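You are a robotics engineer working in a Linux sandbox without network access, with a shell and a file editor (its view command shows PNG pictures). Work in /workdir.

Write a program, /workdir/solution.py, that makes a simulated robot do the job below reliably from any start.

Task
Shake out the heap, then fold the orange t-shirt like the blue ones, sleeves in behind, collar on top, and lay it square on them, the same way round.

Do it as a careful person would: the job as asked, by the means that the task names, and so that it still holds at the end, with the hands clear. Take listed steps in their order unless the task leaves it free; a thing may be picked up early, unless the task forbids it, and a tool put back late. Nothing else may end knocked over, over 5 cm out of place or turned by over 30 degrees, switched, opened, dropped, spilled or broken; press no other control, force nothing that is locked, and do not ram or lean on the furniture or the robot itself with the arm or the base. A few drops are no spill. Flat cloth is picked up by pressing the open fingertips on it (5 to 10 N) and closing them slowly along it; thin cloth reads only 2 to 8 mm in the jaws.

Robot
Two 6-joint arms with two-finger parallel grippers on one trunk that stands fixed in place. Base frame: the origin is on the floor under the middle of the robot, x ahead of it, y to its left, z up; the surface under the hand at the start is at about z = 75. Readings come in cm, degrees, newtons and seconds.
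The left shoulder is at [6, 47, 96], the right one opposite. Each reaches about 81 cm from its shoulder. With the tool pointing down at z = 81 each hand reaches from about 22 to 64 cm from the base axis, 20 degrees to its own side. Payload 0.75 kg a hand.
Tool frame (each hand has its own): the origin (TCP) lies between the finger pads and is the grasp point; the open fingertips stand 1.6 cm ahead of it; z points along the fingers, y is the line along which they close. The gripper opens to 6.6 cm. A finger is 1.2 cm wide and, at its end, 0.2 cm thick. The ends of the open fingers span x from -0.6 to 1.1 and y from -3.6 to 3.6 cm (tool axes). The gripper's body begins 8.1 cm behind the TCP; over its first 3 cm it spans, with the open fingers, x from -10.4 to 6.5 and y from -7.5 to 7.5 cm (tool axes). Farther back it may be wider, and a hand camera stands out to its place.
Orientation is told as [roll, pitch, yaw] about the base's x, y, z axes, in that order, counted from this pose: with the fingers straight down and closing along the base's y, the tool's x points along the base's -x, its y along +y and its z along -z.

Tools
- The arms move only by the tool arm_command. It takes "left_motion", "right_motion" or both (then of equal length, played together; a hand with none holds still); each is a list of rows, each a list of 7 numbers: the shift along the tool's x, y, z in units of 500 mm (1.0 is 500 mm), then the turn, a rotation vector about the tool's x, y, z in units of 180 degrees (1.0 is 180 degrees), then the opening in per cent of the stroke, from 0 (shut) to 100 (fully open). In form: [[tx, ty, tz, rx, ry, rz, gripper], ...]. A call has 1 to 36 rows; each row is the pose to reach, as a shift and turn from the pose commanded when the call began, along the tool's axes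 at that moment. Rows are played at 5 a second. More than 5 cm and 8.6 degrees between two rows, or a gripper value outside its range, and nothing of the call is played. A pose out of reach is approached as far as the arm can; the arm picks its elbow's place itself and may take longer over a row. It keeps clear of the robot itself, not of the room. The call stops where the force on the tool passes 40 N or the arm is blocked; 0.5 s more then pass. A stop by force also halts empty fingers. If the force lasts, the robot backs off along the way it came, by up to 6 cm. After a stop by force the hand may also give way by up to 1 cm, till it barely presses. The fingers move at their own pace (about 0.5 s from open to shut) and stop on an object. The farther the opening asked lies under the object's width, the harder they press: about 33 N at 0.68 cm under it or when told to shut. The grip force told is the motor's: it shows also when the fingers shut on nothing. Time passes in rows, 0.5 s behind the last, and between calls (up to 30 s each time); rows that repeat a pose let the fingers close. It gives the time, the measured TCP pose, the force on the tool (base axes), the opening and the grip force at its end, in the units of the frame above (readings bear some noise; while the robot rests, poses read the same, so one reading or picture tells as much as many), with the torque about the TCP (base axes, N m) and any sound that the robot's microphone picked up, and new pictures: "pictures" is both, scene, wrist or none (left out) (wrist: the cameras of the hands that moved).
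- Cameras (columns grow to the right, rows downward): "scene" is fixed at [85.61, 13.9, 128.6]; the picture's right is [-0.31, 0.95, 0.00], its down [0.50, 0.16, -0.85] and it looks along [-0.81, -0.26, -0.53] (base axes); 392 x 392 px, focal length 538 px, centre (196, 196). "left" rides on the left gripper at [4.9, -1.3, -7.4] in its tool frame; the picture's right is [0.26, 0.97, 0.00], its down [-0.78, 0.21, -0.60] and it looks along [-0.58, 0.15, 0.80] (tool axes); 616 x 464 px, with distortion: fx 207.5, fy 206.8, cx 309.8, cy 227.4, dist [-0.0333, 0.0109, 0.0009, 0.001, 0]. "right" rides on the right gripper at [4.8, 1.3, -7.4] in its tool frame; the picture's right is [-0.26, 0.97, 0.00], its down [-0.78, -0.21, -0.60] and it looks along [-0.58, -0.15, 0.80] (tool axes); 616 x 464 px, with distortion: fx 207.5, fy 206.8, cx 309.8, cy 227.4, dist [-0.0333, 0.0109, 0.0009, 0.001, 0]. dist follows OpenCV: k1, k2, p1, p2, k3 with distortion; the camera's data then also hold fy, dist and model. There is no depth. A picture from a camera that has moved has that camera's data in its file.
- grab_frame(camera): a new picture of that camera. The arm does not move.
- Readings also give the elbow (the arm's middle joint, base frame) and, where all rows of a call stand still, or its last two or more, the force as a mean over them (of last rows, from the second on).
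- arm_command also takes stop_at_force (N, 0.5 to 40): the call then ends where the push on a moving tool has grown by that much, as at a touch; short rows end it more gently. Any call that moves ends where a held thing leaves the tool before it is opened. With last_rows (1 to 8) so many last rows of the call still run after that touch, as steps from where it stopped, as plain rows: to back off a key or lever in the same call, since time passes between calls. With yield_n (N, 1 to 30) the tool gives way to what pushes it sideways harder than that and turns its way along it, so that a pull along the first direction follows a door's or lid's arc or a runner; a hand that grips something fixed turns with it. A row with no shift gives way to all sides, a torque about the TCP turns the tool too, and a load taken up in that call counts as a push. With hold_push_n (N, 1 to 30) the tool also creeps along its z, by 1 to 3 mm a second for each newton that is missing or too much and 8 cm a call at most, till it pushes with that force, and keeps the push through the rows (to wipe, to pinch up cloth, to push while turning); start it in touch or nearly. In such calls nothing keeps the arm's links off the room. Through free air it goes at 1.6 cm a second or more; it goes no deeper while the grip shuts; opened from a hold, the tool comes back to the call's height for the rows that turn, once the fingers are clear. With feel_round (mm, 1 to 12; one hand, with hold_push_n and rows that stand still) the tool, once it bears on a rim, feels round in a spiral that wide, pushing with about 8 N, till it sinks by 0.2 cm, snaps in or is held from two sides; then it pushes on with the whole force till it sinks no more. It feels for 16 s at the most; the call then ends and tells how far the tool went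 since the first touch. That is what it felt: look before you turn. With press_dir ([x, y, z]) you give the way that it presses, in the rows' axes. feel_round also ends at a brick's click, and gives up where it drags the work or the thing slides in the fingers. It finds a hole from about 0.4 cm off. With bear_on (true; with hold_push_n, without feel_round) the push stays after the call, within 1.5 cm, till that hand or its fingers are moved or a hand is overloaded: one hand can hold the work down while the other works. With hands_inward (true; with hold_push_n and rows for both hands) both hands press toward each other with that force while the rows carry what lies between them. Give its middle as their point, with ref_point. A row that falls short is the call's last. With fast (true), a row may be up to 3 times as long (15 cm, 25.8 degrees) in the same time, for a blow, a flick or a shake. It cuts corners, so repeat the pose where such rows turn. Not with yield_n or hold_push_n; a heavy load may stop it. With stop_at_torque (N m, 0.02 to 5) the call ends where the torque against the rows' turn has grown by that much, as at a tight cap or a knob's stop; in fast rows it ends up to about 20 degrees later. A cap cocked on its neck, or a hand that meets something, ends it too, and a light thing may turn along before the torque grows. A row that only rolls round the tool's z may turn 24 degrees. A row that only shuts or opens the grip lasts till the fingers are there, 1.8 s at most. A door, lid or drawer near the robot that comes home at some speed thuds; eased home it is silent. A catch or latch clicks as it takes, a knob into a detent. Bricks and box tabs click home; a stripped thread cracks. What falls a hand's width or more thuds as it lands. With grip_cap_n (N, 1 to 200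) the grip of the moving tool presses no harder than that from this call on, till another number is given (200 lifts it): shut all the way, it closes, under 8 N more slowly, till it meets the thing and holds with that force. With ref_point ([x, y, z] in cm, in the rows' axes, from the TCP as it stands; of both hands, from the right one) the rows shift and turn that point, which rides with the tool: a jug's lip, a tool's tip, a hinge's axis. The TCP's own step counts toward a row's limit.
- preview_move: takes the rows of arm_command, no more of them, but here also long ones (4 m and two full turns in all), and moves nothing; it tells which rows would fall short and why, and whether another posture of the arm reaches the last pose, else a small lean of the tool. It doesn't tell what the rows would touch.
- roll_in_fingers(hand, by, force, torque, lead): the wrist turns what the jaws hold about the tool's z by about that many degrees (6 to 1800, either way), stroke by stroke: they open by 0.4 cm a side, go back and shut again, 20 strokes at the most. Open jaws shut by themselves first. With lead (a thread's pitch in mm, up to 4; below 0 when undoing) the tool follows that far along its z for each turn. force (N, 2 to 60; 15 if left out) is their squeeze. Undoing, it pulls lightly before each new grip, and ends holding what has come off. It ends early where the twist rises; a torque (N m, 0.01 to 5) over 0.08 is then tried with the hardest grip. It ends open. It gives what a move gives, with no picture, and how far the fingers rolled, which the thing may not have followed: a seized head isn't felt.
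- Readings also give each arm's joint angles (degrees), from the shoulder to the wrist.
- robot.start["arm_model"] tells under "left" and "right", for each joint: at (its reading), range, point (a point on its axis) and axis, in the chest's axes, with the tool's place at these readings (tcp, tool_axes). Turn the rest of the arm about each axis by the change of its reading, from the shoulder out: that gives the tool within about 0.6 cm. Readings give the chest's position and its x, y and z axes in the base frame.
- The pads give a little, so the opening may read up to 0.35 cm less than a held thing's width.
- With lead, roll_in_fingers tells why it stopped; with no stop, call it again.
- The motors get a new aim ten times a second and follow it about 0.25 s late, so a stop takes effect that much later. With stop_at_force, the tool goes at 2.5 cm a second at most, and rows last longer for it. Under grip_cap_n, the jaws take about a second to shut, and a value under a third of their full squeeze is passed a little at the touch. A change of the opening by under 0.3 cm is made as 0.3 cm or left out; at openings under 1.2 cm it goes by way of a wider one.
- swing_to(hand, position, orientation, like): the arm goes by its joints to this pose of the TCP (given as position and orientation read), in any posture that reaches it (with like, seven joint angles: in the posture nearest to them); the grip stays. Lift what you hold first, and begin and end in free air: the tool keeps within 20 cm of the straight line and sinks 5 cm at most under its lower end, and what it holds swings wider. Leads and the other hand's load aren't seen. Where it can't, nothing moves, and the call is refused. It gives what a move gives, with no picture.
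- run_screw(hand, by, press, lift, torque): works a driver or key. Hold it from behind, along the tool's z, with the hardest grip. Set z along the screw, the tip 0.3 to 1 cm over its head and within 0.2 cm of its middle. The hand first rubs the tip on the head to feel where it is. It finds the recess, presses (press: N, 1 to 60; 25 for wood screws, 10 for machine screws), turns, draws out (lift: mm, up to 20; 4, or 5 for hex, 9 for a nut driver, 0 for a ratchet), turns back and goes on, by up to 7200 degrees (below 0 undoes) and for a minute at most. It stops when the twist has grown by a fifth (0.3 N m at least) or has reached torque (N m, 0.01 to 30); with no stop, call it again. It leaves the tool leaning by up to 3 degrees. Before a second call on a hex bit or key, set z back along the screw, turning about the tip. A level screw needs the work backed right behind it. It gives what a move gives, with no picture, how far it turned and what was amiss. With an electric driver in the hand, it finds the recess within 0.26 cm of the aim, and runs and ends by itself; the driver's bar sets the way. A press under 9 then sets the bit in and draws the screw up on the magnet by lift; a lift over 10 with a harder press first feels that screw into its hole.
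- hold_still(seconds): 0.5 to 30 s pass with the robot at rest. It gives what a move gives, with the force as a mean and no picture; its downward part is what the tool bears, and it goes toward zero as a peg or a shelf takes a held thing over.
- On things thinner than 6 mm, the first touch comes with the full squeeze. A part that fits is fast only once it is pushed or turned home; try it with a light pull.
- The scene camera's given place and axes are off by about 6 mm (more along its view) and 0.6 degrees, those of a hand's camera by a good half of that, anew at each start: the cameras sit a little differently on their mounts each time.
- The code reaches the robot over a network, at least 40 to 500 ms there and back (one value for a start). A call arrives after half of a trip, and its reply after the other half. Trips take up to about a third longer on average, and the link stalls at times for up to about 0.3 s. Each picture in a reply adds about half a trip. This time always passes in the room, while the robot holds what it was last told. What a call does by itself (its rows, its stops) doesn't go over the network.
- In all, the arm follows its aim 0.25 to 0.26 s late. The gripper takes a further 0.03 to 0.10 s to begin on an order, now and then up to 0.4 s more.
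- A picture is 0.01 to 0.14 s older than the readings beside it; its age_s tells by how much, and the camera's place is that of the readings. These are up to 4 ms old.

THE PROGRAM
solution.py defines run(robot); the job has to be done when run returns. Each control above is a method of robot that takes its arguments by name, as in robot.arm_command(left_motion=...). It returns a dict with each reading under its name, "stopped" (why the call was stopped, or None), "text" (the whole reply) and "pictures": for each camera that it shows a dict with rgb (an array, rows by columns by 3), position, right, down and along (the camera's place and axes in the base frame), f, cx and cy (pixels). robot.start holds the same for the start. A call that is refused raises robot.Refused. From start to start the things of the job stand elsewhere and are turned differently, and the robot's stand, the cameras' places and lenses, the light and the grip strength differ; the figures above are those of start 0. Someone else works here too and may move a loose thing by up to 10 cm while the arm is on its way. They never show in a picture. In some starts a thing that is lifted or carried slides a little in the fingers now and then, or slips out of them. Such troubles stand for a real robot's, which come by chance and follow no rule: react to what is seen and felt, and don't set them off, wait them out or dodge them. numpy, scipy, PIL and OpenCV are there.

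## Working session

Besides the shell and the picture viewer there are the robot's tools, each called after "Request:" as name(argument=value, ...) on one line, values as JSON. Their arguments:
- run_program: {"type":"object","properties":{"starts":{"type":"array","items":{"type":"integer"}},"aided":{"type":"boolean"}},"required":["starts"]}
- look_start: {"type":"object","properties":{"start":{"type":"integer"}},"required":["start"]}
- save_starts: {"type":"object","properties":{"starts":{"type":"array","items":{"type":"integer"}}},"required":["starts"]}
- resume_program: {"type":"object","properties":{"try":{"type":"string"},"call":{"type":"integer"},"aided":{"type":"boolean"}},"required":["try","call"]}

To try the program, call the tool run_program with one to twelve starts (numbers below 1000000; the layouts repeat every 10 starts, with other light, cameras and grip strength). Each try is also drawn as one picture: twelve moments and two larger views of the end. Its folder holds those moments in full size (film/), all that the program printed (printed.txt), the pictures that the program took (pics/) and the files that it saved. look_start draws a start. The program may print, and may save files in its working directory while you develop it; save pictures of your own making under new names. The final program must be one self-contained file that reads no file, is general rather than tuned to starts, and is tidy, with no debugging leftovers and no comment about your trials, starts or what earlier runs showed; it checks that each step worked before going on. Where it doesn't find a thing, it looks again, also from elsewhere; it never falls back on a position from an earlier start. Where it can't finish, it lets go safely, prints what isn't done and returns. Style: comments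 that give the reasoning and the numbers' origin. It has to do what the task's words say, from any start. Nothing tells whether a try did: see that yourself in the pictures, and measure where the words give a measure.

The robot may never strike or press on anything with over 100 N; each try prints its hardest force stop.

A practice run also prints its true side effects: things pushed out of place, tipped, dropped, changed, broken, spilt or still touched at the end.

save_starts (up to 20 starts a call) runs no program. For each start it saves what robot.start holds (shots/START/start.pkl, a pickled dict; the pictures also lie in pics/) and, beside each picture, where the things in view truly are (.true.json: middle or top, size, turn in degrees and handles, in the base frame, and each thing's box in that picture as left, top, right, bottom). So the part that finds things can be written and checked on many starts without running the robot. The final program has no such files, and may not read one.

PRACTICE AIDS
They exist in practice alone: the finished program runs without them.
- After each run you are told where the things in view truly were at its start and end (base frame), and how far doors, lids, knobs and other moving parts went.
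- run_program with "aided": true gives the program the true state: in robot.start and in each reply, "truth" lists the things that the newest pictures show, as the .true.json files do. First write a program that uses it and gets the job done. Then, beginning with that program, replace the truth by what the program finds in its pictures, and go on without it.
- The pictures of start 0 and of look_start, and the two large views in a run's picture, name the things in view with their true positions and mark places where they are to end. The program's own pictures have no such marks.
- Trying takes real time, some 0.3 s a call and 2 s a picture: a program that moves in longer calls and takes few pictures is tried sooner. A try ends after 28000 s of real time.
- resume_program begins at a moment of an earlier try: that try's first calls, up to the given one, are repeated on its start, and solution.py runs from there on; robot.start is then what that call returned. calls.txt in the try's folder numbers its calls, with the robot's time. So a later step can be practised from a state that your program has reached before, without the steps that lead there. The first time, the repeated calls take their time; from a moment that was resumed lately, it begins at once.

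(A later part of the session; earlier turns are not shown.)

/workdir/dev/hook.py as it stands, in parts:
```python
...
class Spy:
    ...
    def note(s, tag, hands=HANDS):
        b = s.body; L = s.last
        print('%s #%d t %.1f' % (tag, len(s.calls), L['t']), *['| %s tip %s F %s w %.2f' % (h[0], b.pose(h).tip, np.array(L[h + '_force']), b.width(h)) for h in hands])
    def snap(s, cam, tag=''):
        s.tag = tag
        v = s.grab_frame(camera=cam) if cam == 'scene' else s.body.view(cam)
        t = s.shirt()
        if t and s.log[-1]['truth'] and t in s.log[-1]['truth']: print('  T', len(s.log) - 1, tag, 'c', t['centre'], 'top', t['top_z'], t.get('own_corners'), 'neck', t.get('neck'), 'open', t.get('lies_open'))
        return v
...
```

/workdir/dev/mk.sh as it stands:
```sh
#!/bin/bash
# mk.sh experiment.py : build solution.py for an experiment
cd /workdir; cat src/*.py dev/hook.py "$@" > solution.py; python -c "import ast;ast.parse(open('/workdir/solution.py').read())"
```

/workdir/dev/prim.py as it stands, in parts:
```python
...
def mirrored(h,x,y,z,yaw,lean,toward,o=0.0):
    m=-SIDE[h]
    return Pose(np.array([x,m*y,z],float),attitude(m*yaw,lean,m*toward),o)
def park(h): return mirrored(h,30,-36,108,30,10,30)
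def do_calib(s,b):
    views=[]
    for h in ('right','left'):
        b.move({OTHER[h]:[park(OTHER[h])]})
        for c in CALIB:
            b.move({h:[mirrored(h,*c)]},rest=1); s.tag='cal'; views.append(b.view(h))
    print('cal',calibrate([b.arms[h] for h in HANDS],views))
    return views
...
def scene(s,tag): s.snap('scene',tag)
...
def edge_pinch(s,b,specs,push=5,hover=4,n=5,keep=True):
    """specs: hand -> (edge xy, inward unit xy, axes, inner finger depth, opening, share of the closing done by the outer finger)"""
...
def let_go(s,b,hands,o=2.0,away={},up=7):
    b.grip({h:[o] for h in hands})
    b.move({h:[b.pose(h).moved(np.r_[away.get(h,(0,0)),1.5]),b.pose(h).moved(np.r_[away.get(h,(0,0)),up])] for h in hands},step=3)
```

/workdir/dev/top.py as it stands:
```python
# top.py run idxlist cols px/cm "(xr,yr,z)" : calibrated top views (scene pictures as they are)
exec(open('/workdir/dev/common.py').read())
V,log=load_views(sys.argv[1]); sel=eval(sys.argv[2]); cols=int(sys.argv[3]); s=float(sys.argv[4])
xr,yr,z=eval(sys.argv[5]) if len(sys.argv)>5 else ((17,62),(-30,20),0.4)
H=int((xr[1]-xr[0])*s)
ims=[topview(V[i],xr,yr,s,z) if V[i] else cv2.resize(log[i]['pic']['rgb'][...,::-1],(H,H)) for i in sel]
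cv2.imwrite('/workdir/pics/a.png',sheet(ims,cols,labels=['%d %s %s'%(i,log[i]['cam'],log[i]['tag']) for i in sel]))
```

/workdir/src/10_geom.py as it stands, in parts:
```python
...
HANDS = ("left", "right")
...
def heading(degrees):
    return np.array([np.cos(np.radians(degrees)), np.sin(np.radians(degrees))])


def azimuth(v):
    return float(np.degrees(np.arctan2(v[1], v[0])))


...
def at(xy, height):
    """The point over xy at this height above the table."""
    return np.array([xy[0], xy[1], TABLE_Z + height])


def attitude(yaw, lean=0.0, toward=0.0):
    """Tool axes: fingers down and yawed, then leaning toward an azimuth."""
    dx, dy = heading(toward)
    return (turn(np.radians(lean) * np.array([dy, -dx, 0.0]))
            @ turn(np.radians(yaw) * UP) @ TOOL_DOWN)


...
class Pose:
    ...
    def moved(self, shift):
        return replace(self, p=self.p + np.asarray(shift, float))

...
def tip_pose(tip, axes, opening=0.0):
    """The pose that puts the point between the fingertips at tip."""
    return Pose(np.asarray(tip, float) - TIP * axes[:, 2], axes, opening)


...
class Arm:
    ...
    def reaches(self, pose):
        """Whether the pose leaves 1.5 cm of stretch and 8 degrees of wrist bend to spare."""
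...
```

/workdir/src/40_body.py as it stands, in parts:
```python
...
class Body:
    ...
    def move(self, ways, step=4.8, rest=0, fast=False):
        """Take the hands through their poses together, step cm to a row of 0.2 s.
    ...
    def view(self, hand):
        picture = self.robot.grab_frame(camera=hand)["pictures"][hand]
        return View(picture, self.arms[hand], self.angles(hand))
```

Request:
resume_program(try="runs/015_start3", call=120, aided=true)

```text
start 3: the program ran to its end; ended at 207 s after 15 calls; force stops 0; side effects: none; picture: runs/020_start3/film.png
truly, at the start (base frame, cm): orange t-shirt middle [33.4, -1.8, 77.1], its own corners (two of the hem, then the upper outer ends) [[28.3, -10.4, 75.2], [33.1, -8.3, 77.1], [43.6, -8.6, 75.3], [28.6, 6.9, 75.1]], the middle of its top edge [42.4, -3.7, 75.8], 27% lying open; folded blue t-shirt middle [32.2, -45.6, 78.0], turned -82.0 degrees; test button middle [55.0, 12.0, 77.0], slid to -0.0 (shut 0.0, open 0.3); folded blue t-shirt middle [32.2, -46.1, 76.0], turned -85.0 degrees; battery tester middle [59.0, 12.0, 76.5], turned -90.0 degrees; screwdriver middle [49.2, 26.3, 75.8], turned -70.0 degrees; artificial plant middle [53.3, -61.6, 78.1], turned -129.0 degrees; charger switch middle [65.0, 29.4, 77.9], slid to 0.0 (shut 0.0, open 1.4); tub lid middle [80.8, -49.4, 85.4], turned -90.0 degrees; rechargeable battery middle [72.9, 13.4, 75.9], turned -84.0 degrees; battery charger middle [68.0, 27.0, 76.9], turned -90.0 degrees; green box lid middle [74.7, 13.0, 77.8], turned to -0.0 degrees (shut 0.0, open 115.0)
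truly, at the end (base frame, cm): orange t-shirt middle [47.8, -9.3, 76.5], its own corners (two of the hem, then the upper outer ends) [[56.1, -13.8, 77.4], [53.3, -2.6, 78.0], [48.7, -15.3, 76.2], [49.1, -3.7, 75.7]], the middle of its top edge [57.5, -10.3, 75.2], 26% lying open; test button middle [55.0, 12.0, 77.0], slid to -0.0 (shut 0.0, open 0.3); battery tester middle [59.0, 12.0, 76.5], turned -90.0 degrees; folded blue t-shirt middle [32.2, -45.6, 78.0], turned -82.0 degrees; screwdriver middle [49.2, 26.3, 75.8], turned -70.0 degrees; folded blue t-shirt middle [32.2, -46.1, 76.0], turned -85.0 degrees; green box lid middle [74.7, 13.0, 77.8], turned to -0.0 degrees (shut 0.0, open 115.0); rechargeable battery middle [72.9, 13.4, 75.9], turned -84.0 degrees
truly, parts that move: test button slides from 0 (shut) to 3 (open) mm: -0 at the start, -0 to -0 on the way, -0 at the end; charger switch slides from 0 (shut) to 14 (open) mm: 0 at the start, 0 to 0 on the way, 0 at the end; green box lid turns from 0 (shut) to 115 (open) degrees: -0 at the start, -0 to -0 on the way, -0 at the end
pushed #3 t 189.7 | l tip [27.81 -2.58 75.59] F [-2.4  6.1  8.3] w 4.99 | r tip [ 25.55 -14.14  75.72] F [-1.6 -3.6  9.7] w 4.95
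shut #4 t 191.9 | l tip [28.56 -3.41 75.6 ] F [-3.1  4.1  8.9] w 0.23 | r tip [ 26.47 -13.69  75.69] F [-5.5 -4.7 12.4] w 0.23
up #5 t 192.8 | l tip [29.   -2.41 77.03] F [ 2.8 -4.1 -2.6] w 0.23 | r tip [ 26.48 -14.52  77.58] F [-0.8  0.6 -3.2] w 0.23
  T 0 up c [41.8, -9.0, 75.9] top 79.8 [[26.1, -13.7, 79.0], [29.2, -3.0, 78.1], [47.9, -15.0, 77.5], [48.9, -3.7, 75.9]] neck [57.3, -10.4, 75.2] open 0.49
  T 1 up c [41.8, -9.0, 75.9] top 79.8 [[26.1, -13.7, 79.0], [29.2, -3.0, 78.1], [47.9, -15.0, 77.5], [48.9, -3.7, 75.9]] neck [57.3, -10.4, 75.2] open 0.49
folded #8 t 196.6 | l tip [51.38 -3.71 78.94] F [-6.6  7.2  2. ] w 0.20 | r tip [ 52.55 -14.85  78.81] F [-5.7 -3.4  2.4] w 0.23
  T 2 held c [47.9, -9.4, 76.6] top 81.1 [[52.8, -13.9, 80.3], [52.0, -4.0, 80.1], [48.7, -15.3, 76.2], [49.1, -3.7, 75.7]] neck [57.5, -10.3, 75.2] open 0.25
  T 3 half c [47.8, -9.3, 76.5] top 80.5 [[56.1, -13.8, 77.4], [53.3, -2.6, 78.0], [48.7, -15.3, 76.2], [49.1, -3.7, 75.7]] neck [57.5, -10.3, 75.2] open 0.26
  T 4 half c [47.8, -9.3, 76.5] top 80.5 [[56.1, -13.8, 77.4], [53.3, -2.6, 78.0], [48.7, -15.3, 76.2], [49.1, -3.7, 75.7]] neck [57.5, -10.3, 75.2] open 0.26
  T 5 half c [47.8, -9.3, 76.5] top 80.5 [[56.1, -13.8, 77.4], [53.3, -2.6, 78.0], [48.7, -15.3, 76.2], [49.1, -3.7, 75.7]] neck [57.5, -10.3, 75.2] open 0.26
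real 75 s, robot 205.9 s, 15 calls, 6 pictures
```

```bash
cd /workdir; rm -f pics/a.png; python dev/top.py 020 [2,3,4,5] 4 11 "((28,63),(-27,8),1.5)"
```

```text
(no output)
```

View /workdir/pics/a.png

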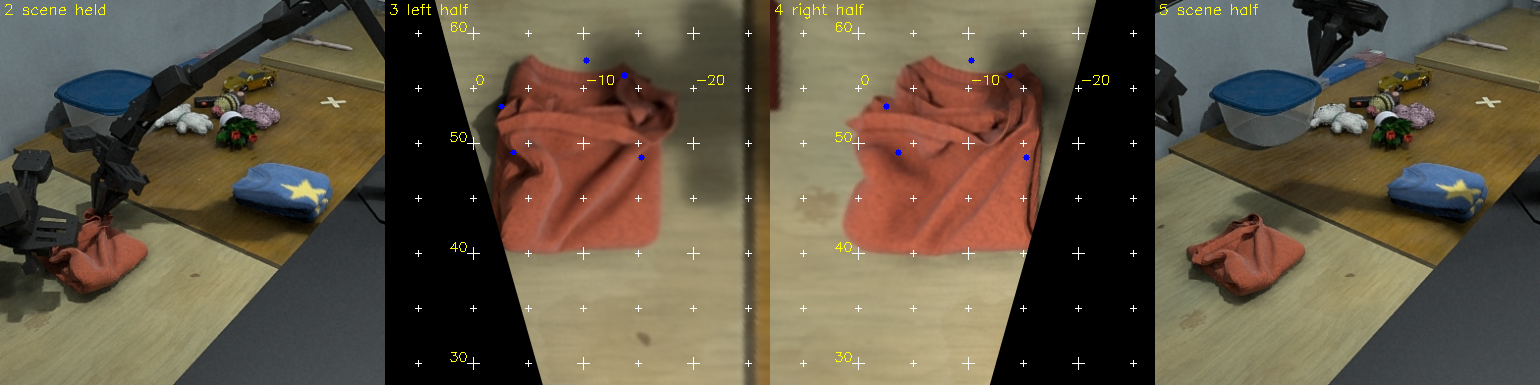

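```bash
cd /workdir; cat > dev/x10.py <<'EOF'
CAL='/workdir/runs/010_start3/cal.pkl'
def experiment(s,b):
    h='right'; b.move({'left':[park('left')]})
    g=edge_pinch(s,b,{h:((40.2,-8.5),heading(-2),attitude(88,0,0),3.5,5.5,0.7)},keep=False,n=7,hover=5)[h]
    b.move({h:[g.moved((0.5,0,5))]}); s.note('up'); s.snap(h,'up')
    b.move({h:[g.moved((5,0,11)),g.moved((10,-3,25))]},step=3,rest=1); scene(s,'hang')
    c=np.array([32.2,-45.6]); U=heading(8); ax=attitude(-82)
    P=lambda u,z,a=ax: tip_pose(at(c+u*U,z),a)
    b.move({h:[tip_pose(at((42,-28),25),attitude(0)),P(9,25)]},step=3,rest=2); scene(s,'over')
    b.move({h:[P(9,20),P(4,17),P(-4,11),P(-8,6.5)]},step=2.5,rest=1); scene(s,'laid'); s.note('laid')
    let_go(s,b,[h],3.0,{h:-1.0*U})
    b.move({h:[mirrored('right',40,-45,104,0,0,0)]},rest=1); s.snap(h,'end'); scene(s,'end')
    b.move({h:[mirrored('right',32,-45,104,180,0,0)]},rest=1); s.snap(h,'end')
EOF
dev/mk.sh dev/prim.py dev/x10.py; python dev/fake.py 3 | cut -c1-200 | grep -v '^  T' | tail -1
```

```text
real 0 s, robot 30.5 s, 20 calls, 7 pictures
```

Request:
resume_program(try="runs/020_start3", call=135, aided=true)

```text
start 3: the program ran to its end; ended at 241 s after 20 calls; force stops 0; side effects: none; picture: runs/021_start3/film.png
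truly, at the start (base frame, cm): orange t-shirt middle [33.4, -1.8, 77.1], its own corners (two of the hem, then the upper outer ends) [[28.3, -10.4, 75.2], [33.1, -8.3, 77.1], [43.6, -8.6, 75.3], [28.6, 6.9, 75.1]], the middle of its top edge [42.4, -3.7, 75.8], 27% lying open; folded blue t-shirt middle [32.2, -45.6, 78.0], turned -82.0 degrees; test button middle [55.0, 12.0, 77.0], slid to -0.0 (shut 0.0, open 0.3); folded blue t-shirt middle [32.2, -46.1, 76.0], turned -85.0 degrees; battery tester middle [59.0, 12.0, 76.5], turned -90.0 degrees; screwdriver middle [49.2, 26.3, 75.8], turned -70.0 degrees; artificial plant middle [53.3, -61.6, 78.1], turned -129.0 degrees; charger switch middle [65.0, 29.4, 77.9], slid to 0.0 (shut 0.0, open 1.4); tub lid middle [80.8, -49.4, 85.4], turned -90.0 degrees; rechargeable battery middle [72.9, 13.4, 75.9], turned -84.0 degrees; battery charger middle [68.0, 27.0, 76.9], turned -90.0 degrees; green box lid middle [74.7, 13.0, 77.8], turned to -0.0 degrees (shut 0.0, open 115.0)
truly, at the end (base frame, cm): orange t-shirt middle [28.6, -46.0, 80.6], its own corners (two of the hem, then the upper outer ends) [[33.5, -40.7, 79.2], [33.6, -51.6, 79.2], [28.8, -39.2, 80.8], [30.8, -50.5, 81.4]], the middle of its top edge [39.5, -46.2, 80.0], 29% lying open; folded blue t-shirt middle [32.2, -45.6, 78.0], turned -82.0 degrees; folded blue t-shirt middle [32.2, -46.1, 76.0], turned -85.0 degrees; artificial plant middle [53.3, -61.6, 78.1], turned -129.0 degrees
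truly, parts that move: test button slides from 0 (shut) to 3 (open) mm: -0 at the start, -0 to -0 on the way, -0 at the end; charger switch slides from 0 (shut) to 14 (open) mm: 0 at the start, 0 to 0 on the way, 0 at the end; green box lid turns from 0 (shut) to 115 (open) degrees: -0 at the start, -0 to -0 on the way, -0 at the end
pushed #4 t 213.7 | r tip [41.41 -8.13 75.76] F [-3.7 -3.7  7.1] w 5.54
shut #5 t 215.9 | r tip [42.17 -8.11 75.67] F [-6.6 -6.4  8.9] w 0.90
up #6 t 216.8 | l tip [ 30.13  35.99 106.93] F [ 2.9 -1.9  0.6] w 0.00 | r tip [42.28 -9.41 77.53] F [-0.3 -0.4 -3.2] w 0.86
  T 0 up c [46.8, -10.2, 76.9] top 81.1 [[54.8, -14.2, 77.4], [51.6, -2.8, 77.1], [47.9, -16.1, 76.3], [47.3, -4.5, 75.7]] neck [56.4, -10.4, 75.2] open 0.25
  T 1 hang c [53.7, -12.1, 94.8] top 102.1 [[57.0, -17.8, 86.8], [56.8, -5.9, 89.4], [53.9, -17.8, 93.3], [54.5, -7.3, 93.9]] neck [50.6, -10.7, 84.7] open 0.13
  T 2 over c [41.1, -44.4, 94.8] top 102.3 [[36.1, -40.6, 86.7], [39.0, -50.3, 88.6], [40.0, -39.1, 93.1], [41.1, -48.8, 93.5]] neck [45.7, -45.2, 85.1] open 0.13
  T 3 laid c [29.1, -46.1, 81.1] top 85.3 [[33.5, -40.8, 79.2], [33.6, -51.6, 79.2], [28.8, -39.3, 80.8], [30.7, -50.5, 81.3]] neck [39.5, -46.6, 80.3] open 0.24
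laid #13 t 229.2 | l tip [ 30.1   36.04 106.92] F [0.6 0.1 0.2] w 0.00 | r tip [ 24.77 -46.58  82.24] F [1.6 1.  1.9] w 0.66
  T 4 end c [28.6, -46.0, 80.6] top 83.4 [[33.5, -40.7, 79.2], [33.6, -51.6, 79.2], [28.8, -39.2, 80.8], [30.8, -50.5, 81.4]] neck [39.5, -46.2, 80.0] open 0.29
  T 5 end c [28.6, -46.0, 80.6] top 83.4 [[33.5, -40.7, 79.2], [33.6, -51.6, 79.2], [28.8, -39.2, 80.8], [30.8, -50.5, 81.4]] neck [39.5, -46.2, 80.0] open 0.29
  T 6 end c [28.6, -46.0, 80.6] top 83.4 [[33.5, -40.7, 79.2], [33.6, -51.6, 79.2], [28.8, -39.2, 80.8], [30.8, -50.5, 81.4]] neck [39.5, -46.2, 80.0] open 0.29
real 150 s, robot 240.6 s, 20 calls, 7 pictures
```

```bash
cd /workdir; rm -f pics/a.png; python dev/top.py 021 [1,2,3,4,5,6] 3 14 "((17,49),(-62,-29),5.5)"
```

```text
(no output)
```

View /workdir/pics/a.png

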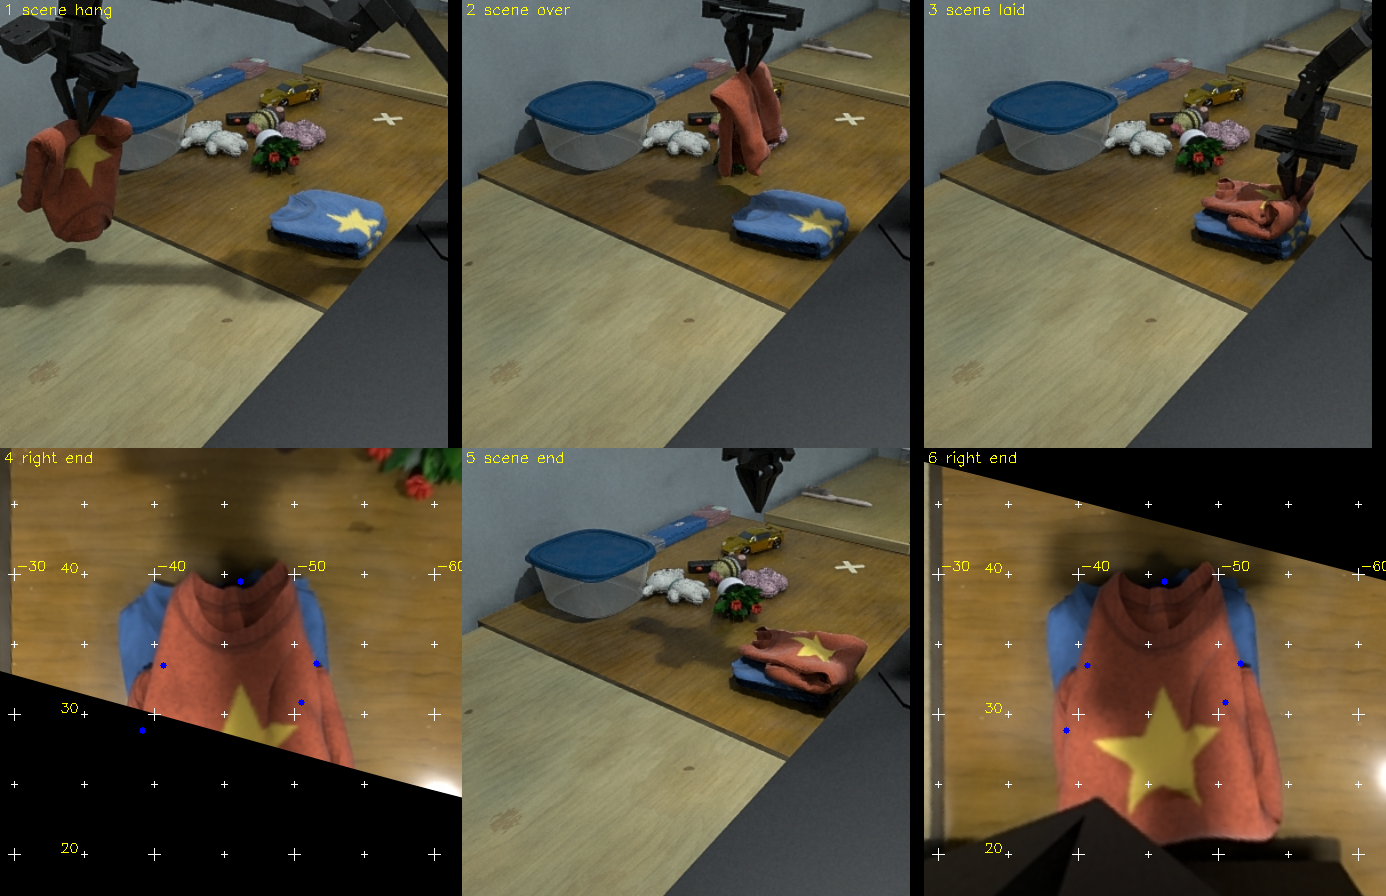

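```bash
cd /workdir; cat >> dev/prim.py <<'EOF'
def overlook(b,hand,xy,yaw,distance=35,least=12):
    arm=b.arms[hand]; toward=azimuth(np.array(xy)-arm.shoulder[:2])
    for lean in range(least,80,3):
        axes=attitude(yaw,lean,toward); pose=tip_pose(at(xy,0)-distance*axes[:,2],axes)
        if arm.reaches(pose): break
    return pose
def survey4(s,b,c,tag):
    c=np.array(c,float); V=[]; s.tag=tag
    for spots in ({'left':((0,10),-105),'right':((0,-10),105)},{'left':((10,6),-15),'right':((-10,-6),15)}):
        b.move({h:[overlook(b,h,c+d,yaw)] for h,(d,yaw) in spots.items()},rest=1)
        V+=[b.view(h) for h in HANDS]
    return V
EOF
cat > dev/x11.py <<'EOF'
CAL=None
def experiment(s,b):
    do_calib(s,b)
    survey4(s,b,(38,-3),'heap')
    s.tag='pile'
    for yaw in (15,105,160,-75):
        b.move({'right':[overlook(b,'right',(37,-42),yaw,33,0)]},rest=1); b.view('right')
EOF
dev/mk.sh dev/prim.py dev/x11.py; python dev/fake.py 3 | cut -c1-200 | grep -v '^  T' | tail -1
```

```text
real 0 s, robot 52.8 s, 40 calls, 20 pictures
```

Request:
run_program(starts=[10,11,12,13,14,15,16,17,18,19], aided=true)

```text
start 10: the program ran to its end; ended at 65 s after 40 calls; force stops 0; side effects: none; picture: runs/022_start10/film.png
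truly, at the start (base frame, cm): orange t-shirt middle [41.2, -8.8, 77.1], its own corners (two of the hem, then the upper outer ends) [[38.5, -18.5, 75.2], [42.6, -15.2, 77.1], [52.8, -12.7, 75.3], [34.2, -1.7, 75.1]], the middle of its top edge [50.3, -8.3, 75.8], 27% lying open; folded blue t-shirt middle [42.1, -44.4, 78.0], turned -102.0 degrees; folded blue t-shirt middle [41.6, -46.0, 76.0], turned -105.0 degrees; screwdriver middle [59.2, 26.3, 75.8], turned -70.0 degrees; test button middle [65.0, 12.0, 77.0], slid to -0.0 (shut 0.0, open 0.3); battery tester middle [69.0, 12.0, 76.5], turned -90.0 degrees
truly, at the end (base frame, cm): orange t-shirt middle [41.2, -8.8, 77.1], its own corners (two of the hem, then the upper outer ends) [[38.5, -18.5, 75.2], [42.6, -15.2, 77.1], [52.8, -12.7, 75.3], [34.2, -1.7, 75.1]], the middle of its top edge [50.3, -8.3, 75.8], 27% lying open; folded blue t-shirt middle [42.1, -44.4, 78.0], turned -102.0 degrees; folded blue t-shirt middle [41.6, -46.0, 76.0], turned -105.0 degrees; test button middle [65.0, 12.0, 77.0], slid to -0.0 (shut 0.0, open 0.3); screwdriver middle [59.2, 26.3, 75.8], turned -70.0 degrees; battery tester middle [69.0, 12.0, 76.5], turned -90.0 degrees
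truly, parts that move: test button slides from 0 (shut) to 3 (open) mm: -0 at the start, -0 to -0 on the way, -0 at the end; charger switch slides from 0 (shut) to 14 (open) mm: 0 at the start, 0 to 0 on the way, 0 at the end
cal (1365, 0.615102689831551)
real 84 s, robot 64.5 s, 40 calls, 20 pictures

start 11: the program ran to its end; ended at 77 s after 40 calls; force stops 0; side effects: none; picture: runs/022_start11/film.png
truly, at the start (base frame, cm): orange t-shirt middle [41.1, -3.7, 77.1], its own corners (two of the hem, then the upper outer ends) [[35.8, -12.2, 75.2], [40.7, -10.2, 77.1], [51.2, -10.7, 75.3], [36.5, 5.1, 75.1]], the middle of its top edge [50.1, -5.7, 75.8], 27% lying open; folded blue t-shirt middle [42.7, -41.8, 78.0], turned -88.0 degrees; folded blue t-shirt middle [42.5, -42.6, 76.0], turned -91.0 degrees; test button middle [65.0, 12.0, 77.0], slid to -0.0 (shut 0.0, open 0.3); screwdriver middle [59.2, 26.3, 75.8], turned -70.0 degrees; battery tester middle [69.0, 12.0, 76.5], turned -90.0 degrees
truly, at the end (base frame, cm): orange t-shirt middle [41.1, -3.7, 77.1], its own corners (two of the hem, then the upper outer ends) [[35.8, -12.2, 75.2], [40.7, -10.2, 77.1], [51.2, -10.7, 75.3], [36.5, 5.1, 75.1]], the middle of its top edge [50.1, -5.7, 75.8], 27% lying open; folded blue t-shirt middle [42.7, -41.8, 78.0], turned -88.0 degrees; folded blue t-shirt middle [42.5, -42.6, 76.0], turned -91.0 degrees; test button middle [65.0, 12.0, 77.0], slid to -0.0 (shut 0.0, open 0.3); screwdriver middle [59.2, 26.3, 75.8], turned -70.0 degrees; battery tester middle [69.0, 12.0, 76.5], turned -90.0 degrees
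truly, parts that move: test button slides from 0 (shut) to 3 (open) mm: -0 at the start, -0 to -0 on the way, -0 at the end; charger switch slides from 0 (shut) to 14 (open) mm: 0 at the start, 0 to 0 on the way, 0 at the end
cal (872, 0.6411897907633665)
real 96 s, robot 76.2 s, 40 calls, 20 pictures

start 12: the program ran to its end; ended at 78 s after 40 calls; force stops 0; side effects: none; picture: runs/022_start12/film.png
truly, at the start (base frame, cm): orange t-shirt middle [39.3, 1.2, 77.1], its own corners (two of the hem, then the upper outer ends) [[36.9, -8.6, 75.2], [40.9, -5.2, 77.1], [51.1, -2.4, 75.3], [32.1, 8.1, 75.1]], the middle of its top edge [48.4, 2.0, 75.8], 27% lying open; test button middle [65.0, 22.0, 77.0], slid to -0.0 (shut 0.0, open 0.3); screwdriver middle [59.2, 36.3, 75.8], turned -70.0 degrees; battery tester middle [69.0, 22.0, 76.5], turned -90.0 degrees; folded blue t-shirt middle [42.5, -31.9, 78.0], turned -89.0 degrees; folded blue t-shirt middle [42.2, -32.8, 76.0], turned -91.0 degrees
truly, at the end (base frame, cm): orange t-shirt middle [39.3, 1.2, 77.1], its own corners (two of the hem, then the upper outer ends) [[36.9, -8.6, 75.2], [40.9, -5.2, 77.1], [51.1, -2.4, 75.3], [32.1, 8.1, 75.1]], the middle of its top edge [48.4, 2.0, 75.8], 27% lying open; folded blue t-shirt middle [42.5, -31.9, 78.0], turned -89.0 degrees; folded blue t-shirt middle [42.2, -32.8, 76.0], turned -91.0 degrees; test button middle [65.0, 22.0, 77.0], slid to -0.0 (shut 0.0, open 0.3); artificial plant middle [63.3, -51.6, 78.1], turned -129.0 degrees
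truly, parts that move: test button slides from 0 (shut) to 3 (open) mm: -0 at the start, -0 to -0 on the way, -0 at the end
cal (1328, 0.5171263546722863)
real 91 s, robot 77.3 s, 40 calls, 20 pictures

start 13: the program ran to its end; ended at 72 s after 40 calls; force stops 0; side effects: none; picture: runs/022_start13/film.png
truly, at the start (base frame, cm): orange t-shirt middle [33.4, -1.8, 77.1], its own corners (two of the hem, then the upper outer ends) [[28.3, -10.4, 75.2], [33.1, -8.3, 77.1], [43.6, -8.6, 75.3], [28.6, 6.9, 75.1]], the middle of its top edge [42.4, -3.7, 75.8], 27% lying open; test button middle [55.0, 12.0, 77.0], slid to -0.0 (shut 0.0, open 0.3); screwdriver middle [49.2, 26.3, 75.8], turned -70.0 degrees; battery tester middle [59.0, 12.0, 76.5], turned -90.0 degrees; folded blue t-shirt middle [32.2, -45.7, 78.0], turned -82.0 degrees; folded blue t-shirt middle [32.2, -46.1, 76.0], turned -85.0 degrees
truly, at the end (base frame, cm): orange t-shirt middle [33.4, -1.8, 77.1], its own corners (two of the hem, then the upper outer ends) [[28.3, -10.4, 75.2], [33.1, -8.3, 77.1], [43.6, -8.6, 75.3], [28.6, 6.9, 75.1]], the middle of its top edge [42.4, -3.7, 75.8], 27% lying open; folded blue t-shirt middle [32.2, -45.7, 78.0], turned -82.0 degrees; folded blue t-shirt middle [32.2, -46.1, 76.0], turned -85.0 degrees; test button middle [55.0, 12.0, 77.0], slid to -0.0 (shut 0.0, open 0.3); battery tester middle [59.0, 12.0, 76.5], turned -90.0 degrees; screwdriver middle [49.2, 26.3, 75.8], turned -70.0 degrees; artificial plant middle [53.3, -61.6, 78.1], turned -129.0 degrees; charger switch middle [65.0, 29.4, 77.9], slid to 0.0 (shut 0.0, open 1.4)
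truly, parts that move: test button slides from 0 (shut) to 3 (open) mm: -0 at the start, -0 to -0 on the way, -0 at the end; tester spring slides from 0 (shut) to 3 (open) mm: -0 at the start, -0 to -0 on the way, -0 at the end; charger switch slides from 0 (shut) to 14 (open) mm: 0 at the start, 0 to 0 on the way, 0 at the end; green box lid turns from 0 (shut) to 115 (open) degrees: -0 at the start, -0 to -0 on the way, -0 at the end; tester needle turns from 0 (shut) to 85 (open) degrees: 0 at the start, 0 to 0 on the way, 0 at the end
cal (1515, 0.5038951591879962)
real 86 s, robot 71.8 s, 40 calls, 20 pictures

start 14: the program ran to its end; ended at 66 s after 40 calls; force stops 0; side effects: none; picture: runs/022_start14/film.png
truly, at the start (base frame, cm): orange t-shirt middle [37.1, -12.4, 77.1], its own corners (two of the hem, then the upper outer ends) [[28.7, -17.7, 75.2], [33.9, -18.1, 77.1], [43.2, -23.1, 75.3], [36.8, -2.4, 75.1]], the middle of its top edge [44.3, -18.1, 75.8], 27% lying open; test button middle [60.0, 7.0, 77.0], slid to -0.0 (shut 0.0, open 0.3); screwdriver middle [54.2, 21.3, 75.8], turned -70.0 degrees; folded blue t-shirt middle [37.6, -47.3, 78.0], turned -85.0 degrees; battery tester middle [64.0, 7.0, 76.5], turned -90.0 degrees; folded blue t-shirt middle [37.6, -48.0, 76.0], turned -88.0 degrees; charger switch middle [70.0, 24.4, 77.9], slid to 0.0 (shut 0.0, open 1.4)
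truly, at the end (base frame, cm): orange t-shirt middle [37.1, -12.4, 77.1], its own corners (two of the hem, then the upper outer ends) [[28.7, -17.7, 75.2], [33.9, -18.1, 77.1], [43.2, -23.1, 75.3], [36.8, -2.4, 75.1]], the middle of its top edge [44.3, -18.1, 75.8], 27% lying open; folded blue t-shirt middle [37.6, -47.3, 78.0], turned -85.0 degrees; folded blue t-shirt middle [37.6, -48.0, 76.0], turned -88.0 degrees; test button middle [60.0, 7.0, 77.0], slid to -0.0 (shut 0.0, open 0.3); screwdriver middle [54.2, 21.3, 75.8], turned -70.0 degrees; battery tester middle [64.0, 7.0, 76.5], turned -90.0 degrees
truly, parts that move: test button slides from 0 (shut) to 3 (open) mm: -0 at the start, -0 to -0 on the way, -0 at the end; charger switch slides from 0 (shut) to 14 (open) mm: 0 at the start, 0 to 0 on the way, 0 at the end; tester spring slides from 0 (shut) to 3 (open) mm: -0 at the start, -0 to -0 on the way, -0 at the end; tester needle turns from 0 (shut) to 85 (open) degrees: 0 at the start, 0 to 0 on the way, 0 at the end; green box lid turns from 0 (shut) to 115 (open) degrees: -0 at the start, -0 to -0 on the way, -0 at the end
cal (1232, 0.6489652019540052)
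real 83 s, robot 65.6 s, 40 calls, 20 pictures

start 15: the program ran to its end; ended at 64 s after 40 calls; force stops 0; side effects: none; picture: runs/022_start15/film.png
truly, at the start (base frame, cm): orange t-shirt middle [30.0, -9.9, 77.1], its own corners (two of the hem, then the upper outer ends) [[25.6, -18.9, 75.2], [30.3, -16.4, 77.1], [40.8, -15.8, 75.3], [24.5, -1.6, 75.1]], the middle of its top edge [39.1, -11.0, 75.8], 26% lying open; test button middle [55.0, 12.0, 77.0], slid to -0.0 (shut 0.0, open 0.3); screwdriver middle [49.2, 26.3, 75.8], turned -70.0 degrees; folded blue t-shirt middle [31.0, -44.5, 78.0], turned -94.0 degrees; battery tester middle [59.0, 12.0, 76.5], turned -90.0 degrees; folded blue t-shirt middle [30.7, -45.8, 76.0], turned -97.0 degrees; charger switch middle [65.0, 29.4, 77.9], slid to 0.0 (shut 0.0, open 1.4); battery charger middle [68.0, 27.0, 76.9], turned -90.0 degrees; rechargeable battery middle [73.0, 13.4, 75.9], turned -84.0 degrees
truly, at the end (base frame, cm): orange t-shirt middle [30.0, -9.9, 77.1], its own corners (two of the hem, then the upper outer ends) [[25.6, -18.9, 75.2], [30.3, -16.4, 77.1], [40.8, -15.8, 75.3], [24.5, -1.6, 75.1]], the middle of its top edge [39.1, -11.0, 75.8], 26% lying open; folded blue t-shirt middle [31.0, -44.5, 78.0], turned -94.0 degrees; folded blue t-shirt middle [30.7, -45.8, 76.0], turned -97.0 degrees; test button middle [55.0, 12.0, 77.0], slid to -0.0 (shut 0.0, open 0.3); battery tester middle [59.0, 12.0, 76.5], turned -90.0 degrees; screwdriver middle [49.2, 26.3, 75.8], turned -70.0 degrees; artificial plant middle [53.3, -61.6, 78.1], turned -129.0 degrees; charger switch middle [65.0, 29.4, 77.9], slid to 0.0 (shut 0.0, open 1.4)
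truly, parts that move: test button slides from 0 (shut) to 3 (open) mm: -0 at the start, -0 to -0 on the way, -0 at the end; charger switch slides from 0 (shut) to 14 (open) mm: 0 at the start, 0 to 0 on the way, 0 at the end; tester spring slides from 0 (shut) to 3 (open) mm: -0 at the start, -0 to -0 on the way, -0 at the end; green box lid turns from 0 (shut) to 115 (open) degrees: -0 at the start, -0 to -0 on the way, -0 at the end
cal (1624, 0.5855316859948065)
real 88 s, robot 63.9 s, 40 calls, 20 pictures

start 16: the program ran to its end; ended at 62 s after 40 calls; force stops 0; side effects: none; picture: runs/022_start16/film.png
truly, at the start (base frame, cm): orange t-shirt middle [47.7, 0.0, 77.1], its own corners (two of the hem, then the upper outer ends) [[38.9, -4.8, 75.2], [44.2, -5.5, 77.1], [53.1, -11.0, 75.3], [48.0, 10.0, 75.1]], the middle of its top edge [54.6, -6.1, 75.8], 27% lying open; folded blue t-shirt middle [41.9, -31.6, 78.0], turned -86.0 degrees; folded blue t-shirt middle [41.9, -32.4, 76.0], turned -89.0 degrees
truly, at the end (base frame, cm): orange t-shirt middle [47.7, 0.0, 77.1], its own corners (two of the hem, then the upper outer ends) [[38.9, -4.8, 75.2], [44.2, -5.5, 77.1], [53.1, -11.0, 75.3], [48.0, 10.0, 75.1]], the middle of its top edge [54.6, -6.1, 75.8], 27% lying open; folded blue t-shirt middle [41.9, -31.6, 78.0], turned -86.0 degrees; folded blue t-shirt middle [41.9, -32.4, 76.0], turned -89.0 degrees; test button middle [65.0, 22.0, 77.0], slid to -0.0 (shut 0.0, open 0.3); artificial plant middle [63.3, -51.6, 78.1], turned -129.0 degrees
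truly, parts that move: test button slides from 0 (shut) to 3 (open) mm: -0 at the start, -0 to -0 on the way, -0 at the end; charger switch slides from 0 (shut) to 14 (open) mm: 0 at the start, 0 to 0 on the way, 0 at the end
cal (2422, 0.44864239759686353)
real 84 s, robot 62.1 s, 40 calls, 20 pictures

start 17: the program ran to its end; ended at 73 s after 40 calls; force stops 0; side effects: none; picture: runs/022_start17/film.png
truly, at the start (base frame, cm): orange t-shirt middle [36.0, -2.5, 77.1], its own corners (two of the hem, then the upper outer ends) [[29.5, -10.1, 75.2], [34.6, -8.8, 77.1], [44.9, -10.9, 75.3], [32.7, 6.9, 75.1]], the middle of its top edge [44.5, -5.8, 75.8], 26% lying open; test button middle [55.0, 12.0, 77.0], slid to -0.0 (shut 0.0, open 0.3); folded blue t-shirt middle [37.8, -41.3, 78.0], turned -79.0 degrees; tester spring middle [57.6, 14.5, 77.5], slid to -0.0 (shut 0.0, open 0.3); folded blue t-shirt middle [37.8, -41.6, 76.0], turned -82.0 degrees; battery tester middle [59.0, 12.0, 76.5], turned -90.0 degrees; screwdriver middle [49.2, 26.3, 75.8], turned -70.0 degrees; charger switch middle [65.0, 29.4, 77.9], slid to 0.0 (shut 0.0, open 1.4)
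truly, at the end (base frame, cm): orange t-shirt middle [36.0, -2.5, 77.1], its own corners (two of the hem, then the upper outer ends) [[29.5, -10.1, 75.2], [34.6, -8.8, 77.1], [44.9, -10.9, 75.3], [32.7, 6.9, 75.1]], the middle of its top edge [44.5, -5.8, 75.8], 26% lying open; folded blue t-shirt middle [37.8, -41.3, 78.0], turned -79.0 degrees; folded blue t-shirt middle [37.8, -41.6, 76.0], turned -82.0 degrees; test button middle [55.0, 12.0, 77.0], slid to -0.0 (shut 0.0, open 0.3); battery tester middle [59.0, 12.0, 76.5], turned -90.0 degrees; screwdriver middle [49.2, 26.3, 75.8], turned -70.0 degrees; artificial plant middle [53.3, -61.6, 78.1], turned -129.0 degrees; charger switch middle [65.0, 29.4, 77.9], slid to 0.0 (shut 0.0, open 1.4)
truly, parts that move: test button slides from 0 (shut) to 3 (open) mm: -0 at the start, -0 to -0 on the way, -0 at the end; tester spring slides from 0 (shut) to 3 (open) mm: -0 at the start, -0 to -0 on the way, -0 at the end; charger switch slides from 0 (shut) to 14 (open) mm: 0 at the start, 0 to 0 on the way, 0 at the end; green box lid turns from 0 (shut) to 115 (open) degrees: -0 at the start, -0 to -0 on the way, -0 at the end; tester needle turns from 0 (shut) to 85 (open) degrees: 0 at the start, 0 to 0 on the way, 0 at the end
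cal (2293, 0.4336082707480118)
real 93 s, robot 72.1 s, 40 calls, 20 pictures

start 18: the program ran to its end; ended at 69 s after 40 calls; force stops 0; side effects: none; picture: runs/022_start18/film.png
truly, at the start (base frame, cm): orange t-shirt middle [49.6, 5.9, 77.1], its own corners (two of the hem, then the upper outer ends) [[43.7, -2.2, 75.2], [48.7, -0.5, 77.1], [59.2, -1.8, 75.3], [45.6, 15.1, 75.1]], the middle of its top edge [58.4, 3.3, 75.8], 26% lying open; folded blue t-shirt middle [42.2, -33.2, 78.0], turned -83.0 degrees; folded blue t-shirt middle [42.2, -33.7, 76.0], turned -86.0 degrees
truly, at the end (base frame, cm): orange t-shirt middle [49.6, 5.9, 77.1], its own corners (two of the hem, then the upper outer ends) [[43.7, -2.2, 75.2], [48.7, -0.5, 77.1], [59.2, -1.8, 75.3], [45.6, 15.1, 75.1]], the middle of its top edge [58.4, 3.3, 75.8], 26% lying open; folded blue t-shirt middle [42.2, -33.2, 78.0], turned -83.0 degrees; folded blue t-shirt middle [42.2, -33.7, 76.0], turned -86.0 degrees; test button middle [65.0, 22.0, 77.0], slid to -0.0 (shut 0.0, open 0.3); artificial plant middle [63.3, -51.6, 78.1], turned -129.0 degrees
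truly, parts that move: test button slides from 0 (shut) to 3 (open) mm: -0 at the start, -0 to -0 on the way, -0 at the end
cal (1090, 0.5923607103477654)
real 85 s, robot 68.6 s, 40 calls, 20 pictures

start 19: the program ran to its end; ended at 69 s after 40 calls; force stops 0; side effects: none; picture: runs/022_start19/film.png
truly, at the start (base frame, cm): orange t-shirt middle [36.6, -18.4, 77.1], its own corners (two of the hem, then the upper outer ends) [[29.4, -25.4, 75.2], [34.6, -24.7, 77.1], [44.7, -27.7, 75.3], [34.2, -8.8, 75.1]], the middle of its top edge [44.7, -22.6, 75.8], 27% lying open; test button middle [55.0, 2.0, 77.0], slid to -0.0 (shut 0.0, open 0.3); screwdriver middle [49.2, 16.3, 75.8], turned -70.0 degrees; battery tester middle [59.0, 2.0, 76.5], turned -90.0 degrees; folded blue t-shirt middle [32.3, -52.3, 78.0], turned -81.0 degrees; folded blue t-shirt middle [32.3, -52.7, 76.0], turned -84.0 degrees; charger switch middle [65.0, 19.4, 77.9], slid to 0.0 (shut 0.0, open 1.4); battery charger middle [68.0, 17.0, 76.9], turned -90.0 degrees; rechargeable battery middle [72.9, 3.4, 75.9], turned -84.0 degrees; green box lid middle [74.7, 3.0, 77.8], turned to -0.0 degrees (shut 0.0, open 115.0)
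truly, at the end (base frame, cm): orange t-shirt middle [36.6, -18.4, 77.1], its own corners (two of the hem, then the upper outer ends) [[29.4, -25.4, 75.2], [34.6, -24.7, 77.1], [44.7, -27.7, 75.3], [34.2, -8.8, 75.1]], the middle of its top edge [44.7, -22.6, 75.8], 27% lying open; folded blue t-shirt middle [32.3, -52.3, 78.0], turned -81.0 degrees; folded blue t-shirt middle [32.3, -52.7, 76.0], turned -84.0 degrees; screwdriver middle [49.2, 16.3, 75.8], turned -70.0 degrees; test button middle [55.0, 2.0, 77.0], slid to -0.0 (shut 0.0, open 0.3); battery tester middle [59.0, 2.0, 76.5], turned -90.0 degrees; charger switch middle [65.0, 19.4, 77.9], slid to 0.0 (shut 0.0, open 1.4); battery charger middle [68.0, 17.0, 76.9], turned -90.0 degrees
truly, parts that move: test button slides from 0 (shut) to 3 (open) mm: -0 at the start, -0 to -0 on the way, -0 at the end; charger switch slides from 0 (shut) to 14 (open) mm: 0 at the start, 0 to 0 on the way, 0 at the end; green box lid turns from 0 (shut) to 115 (open) degrees: -0 at the start, -0 to -0 on the way, -0 at the end; tester spring slides from 0 (shut) to 3 (open) mm: -0 at the start, -0 to -0 on the way, -0 at the end; front charger spring slides from 0 (shut) to 3 (open) mm: -0 at the start, -0 to -0 on the way, -0 at the end; tester needle turns from 0 (shut) to 85 (open) degrees: 0 at the start, 0 to 0 on the way, 0 at the end
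cal (1185, 0.6782569445604084)
real 93 s, robot 68.4 s, 40 calls, 20 pictures
```

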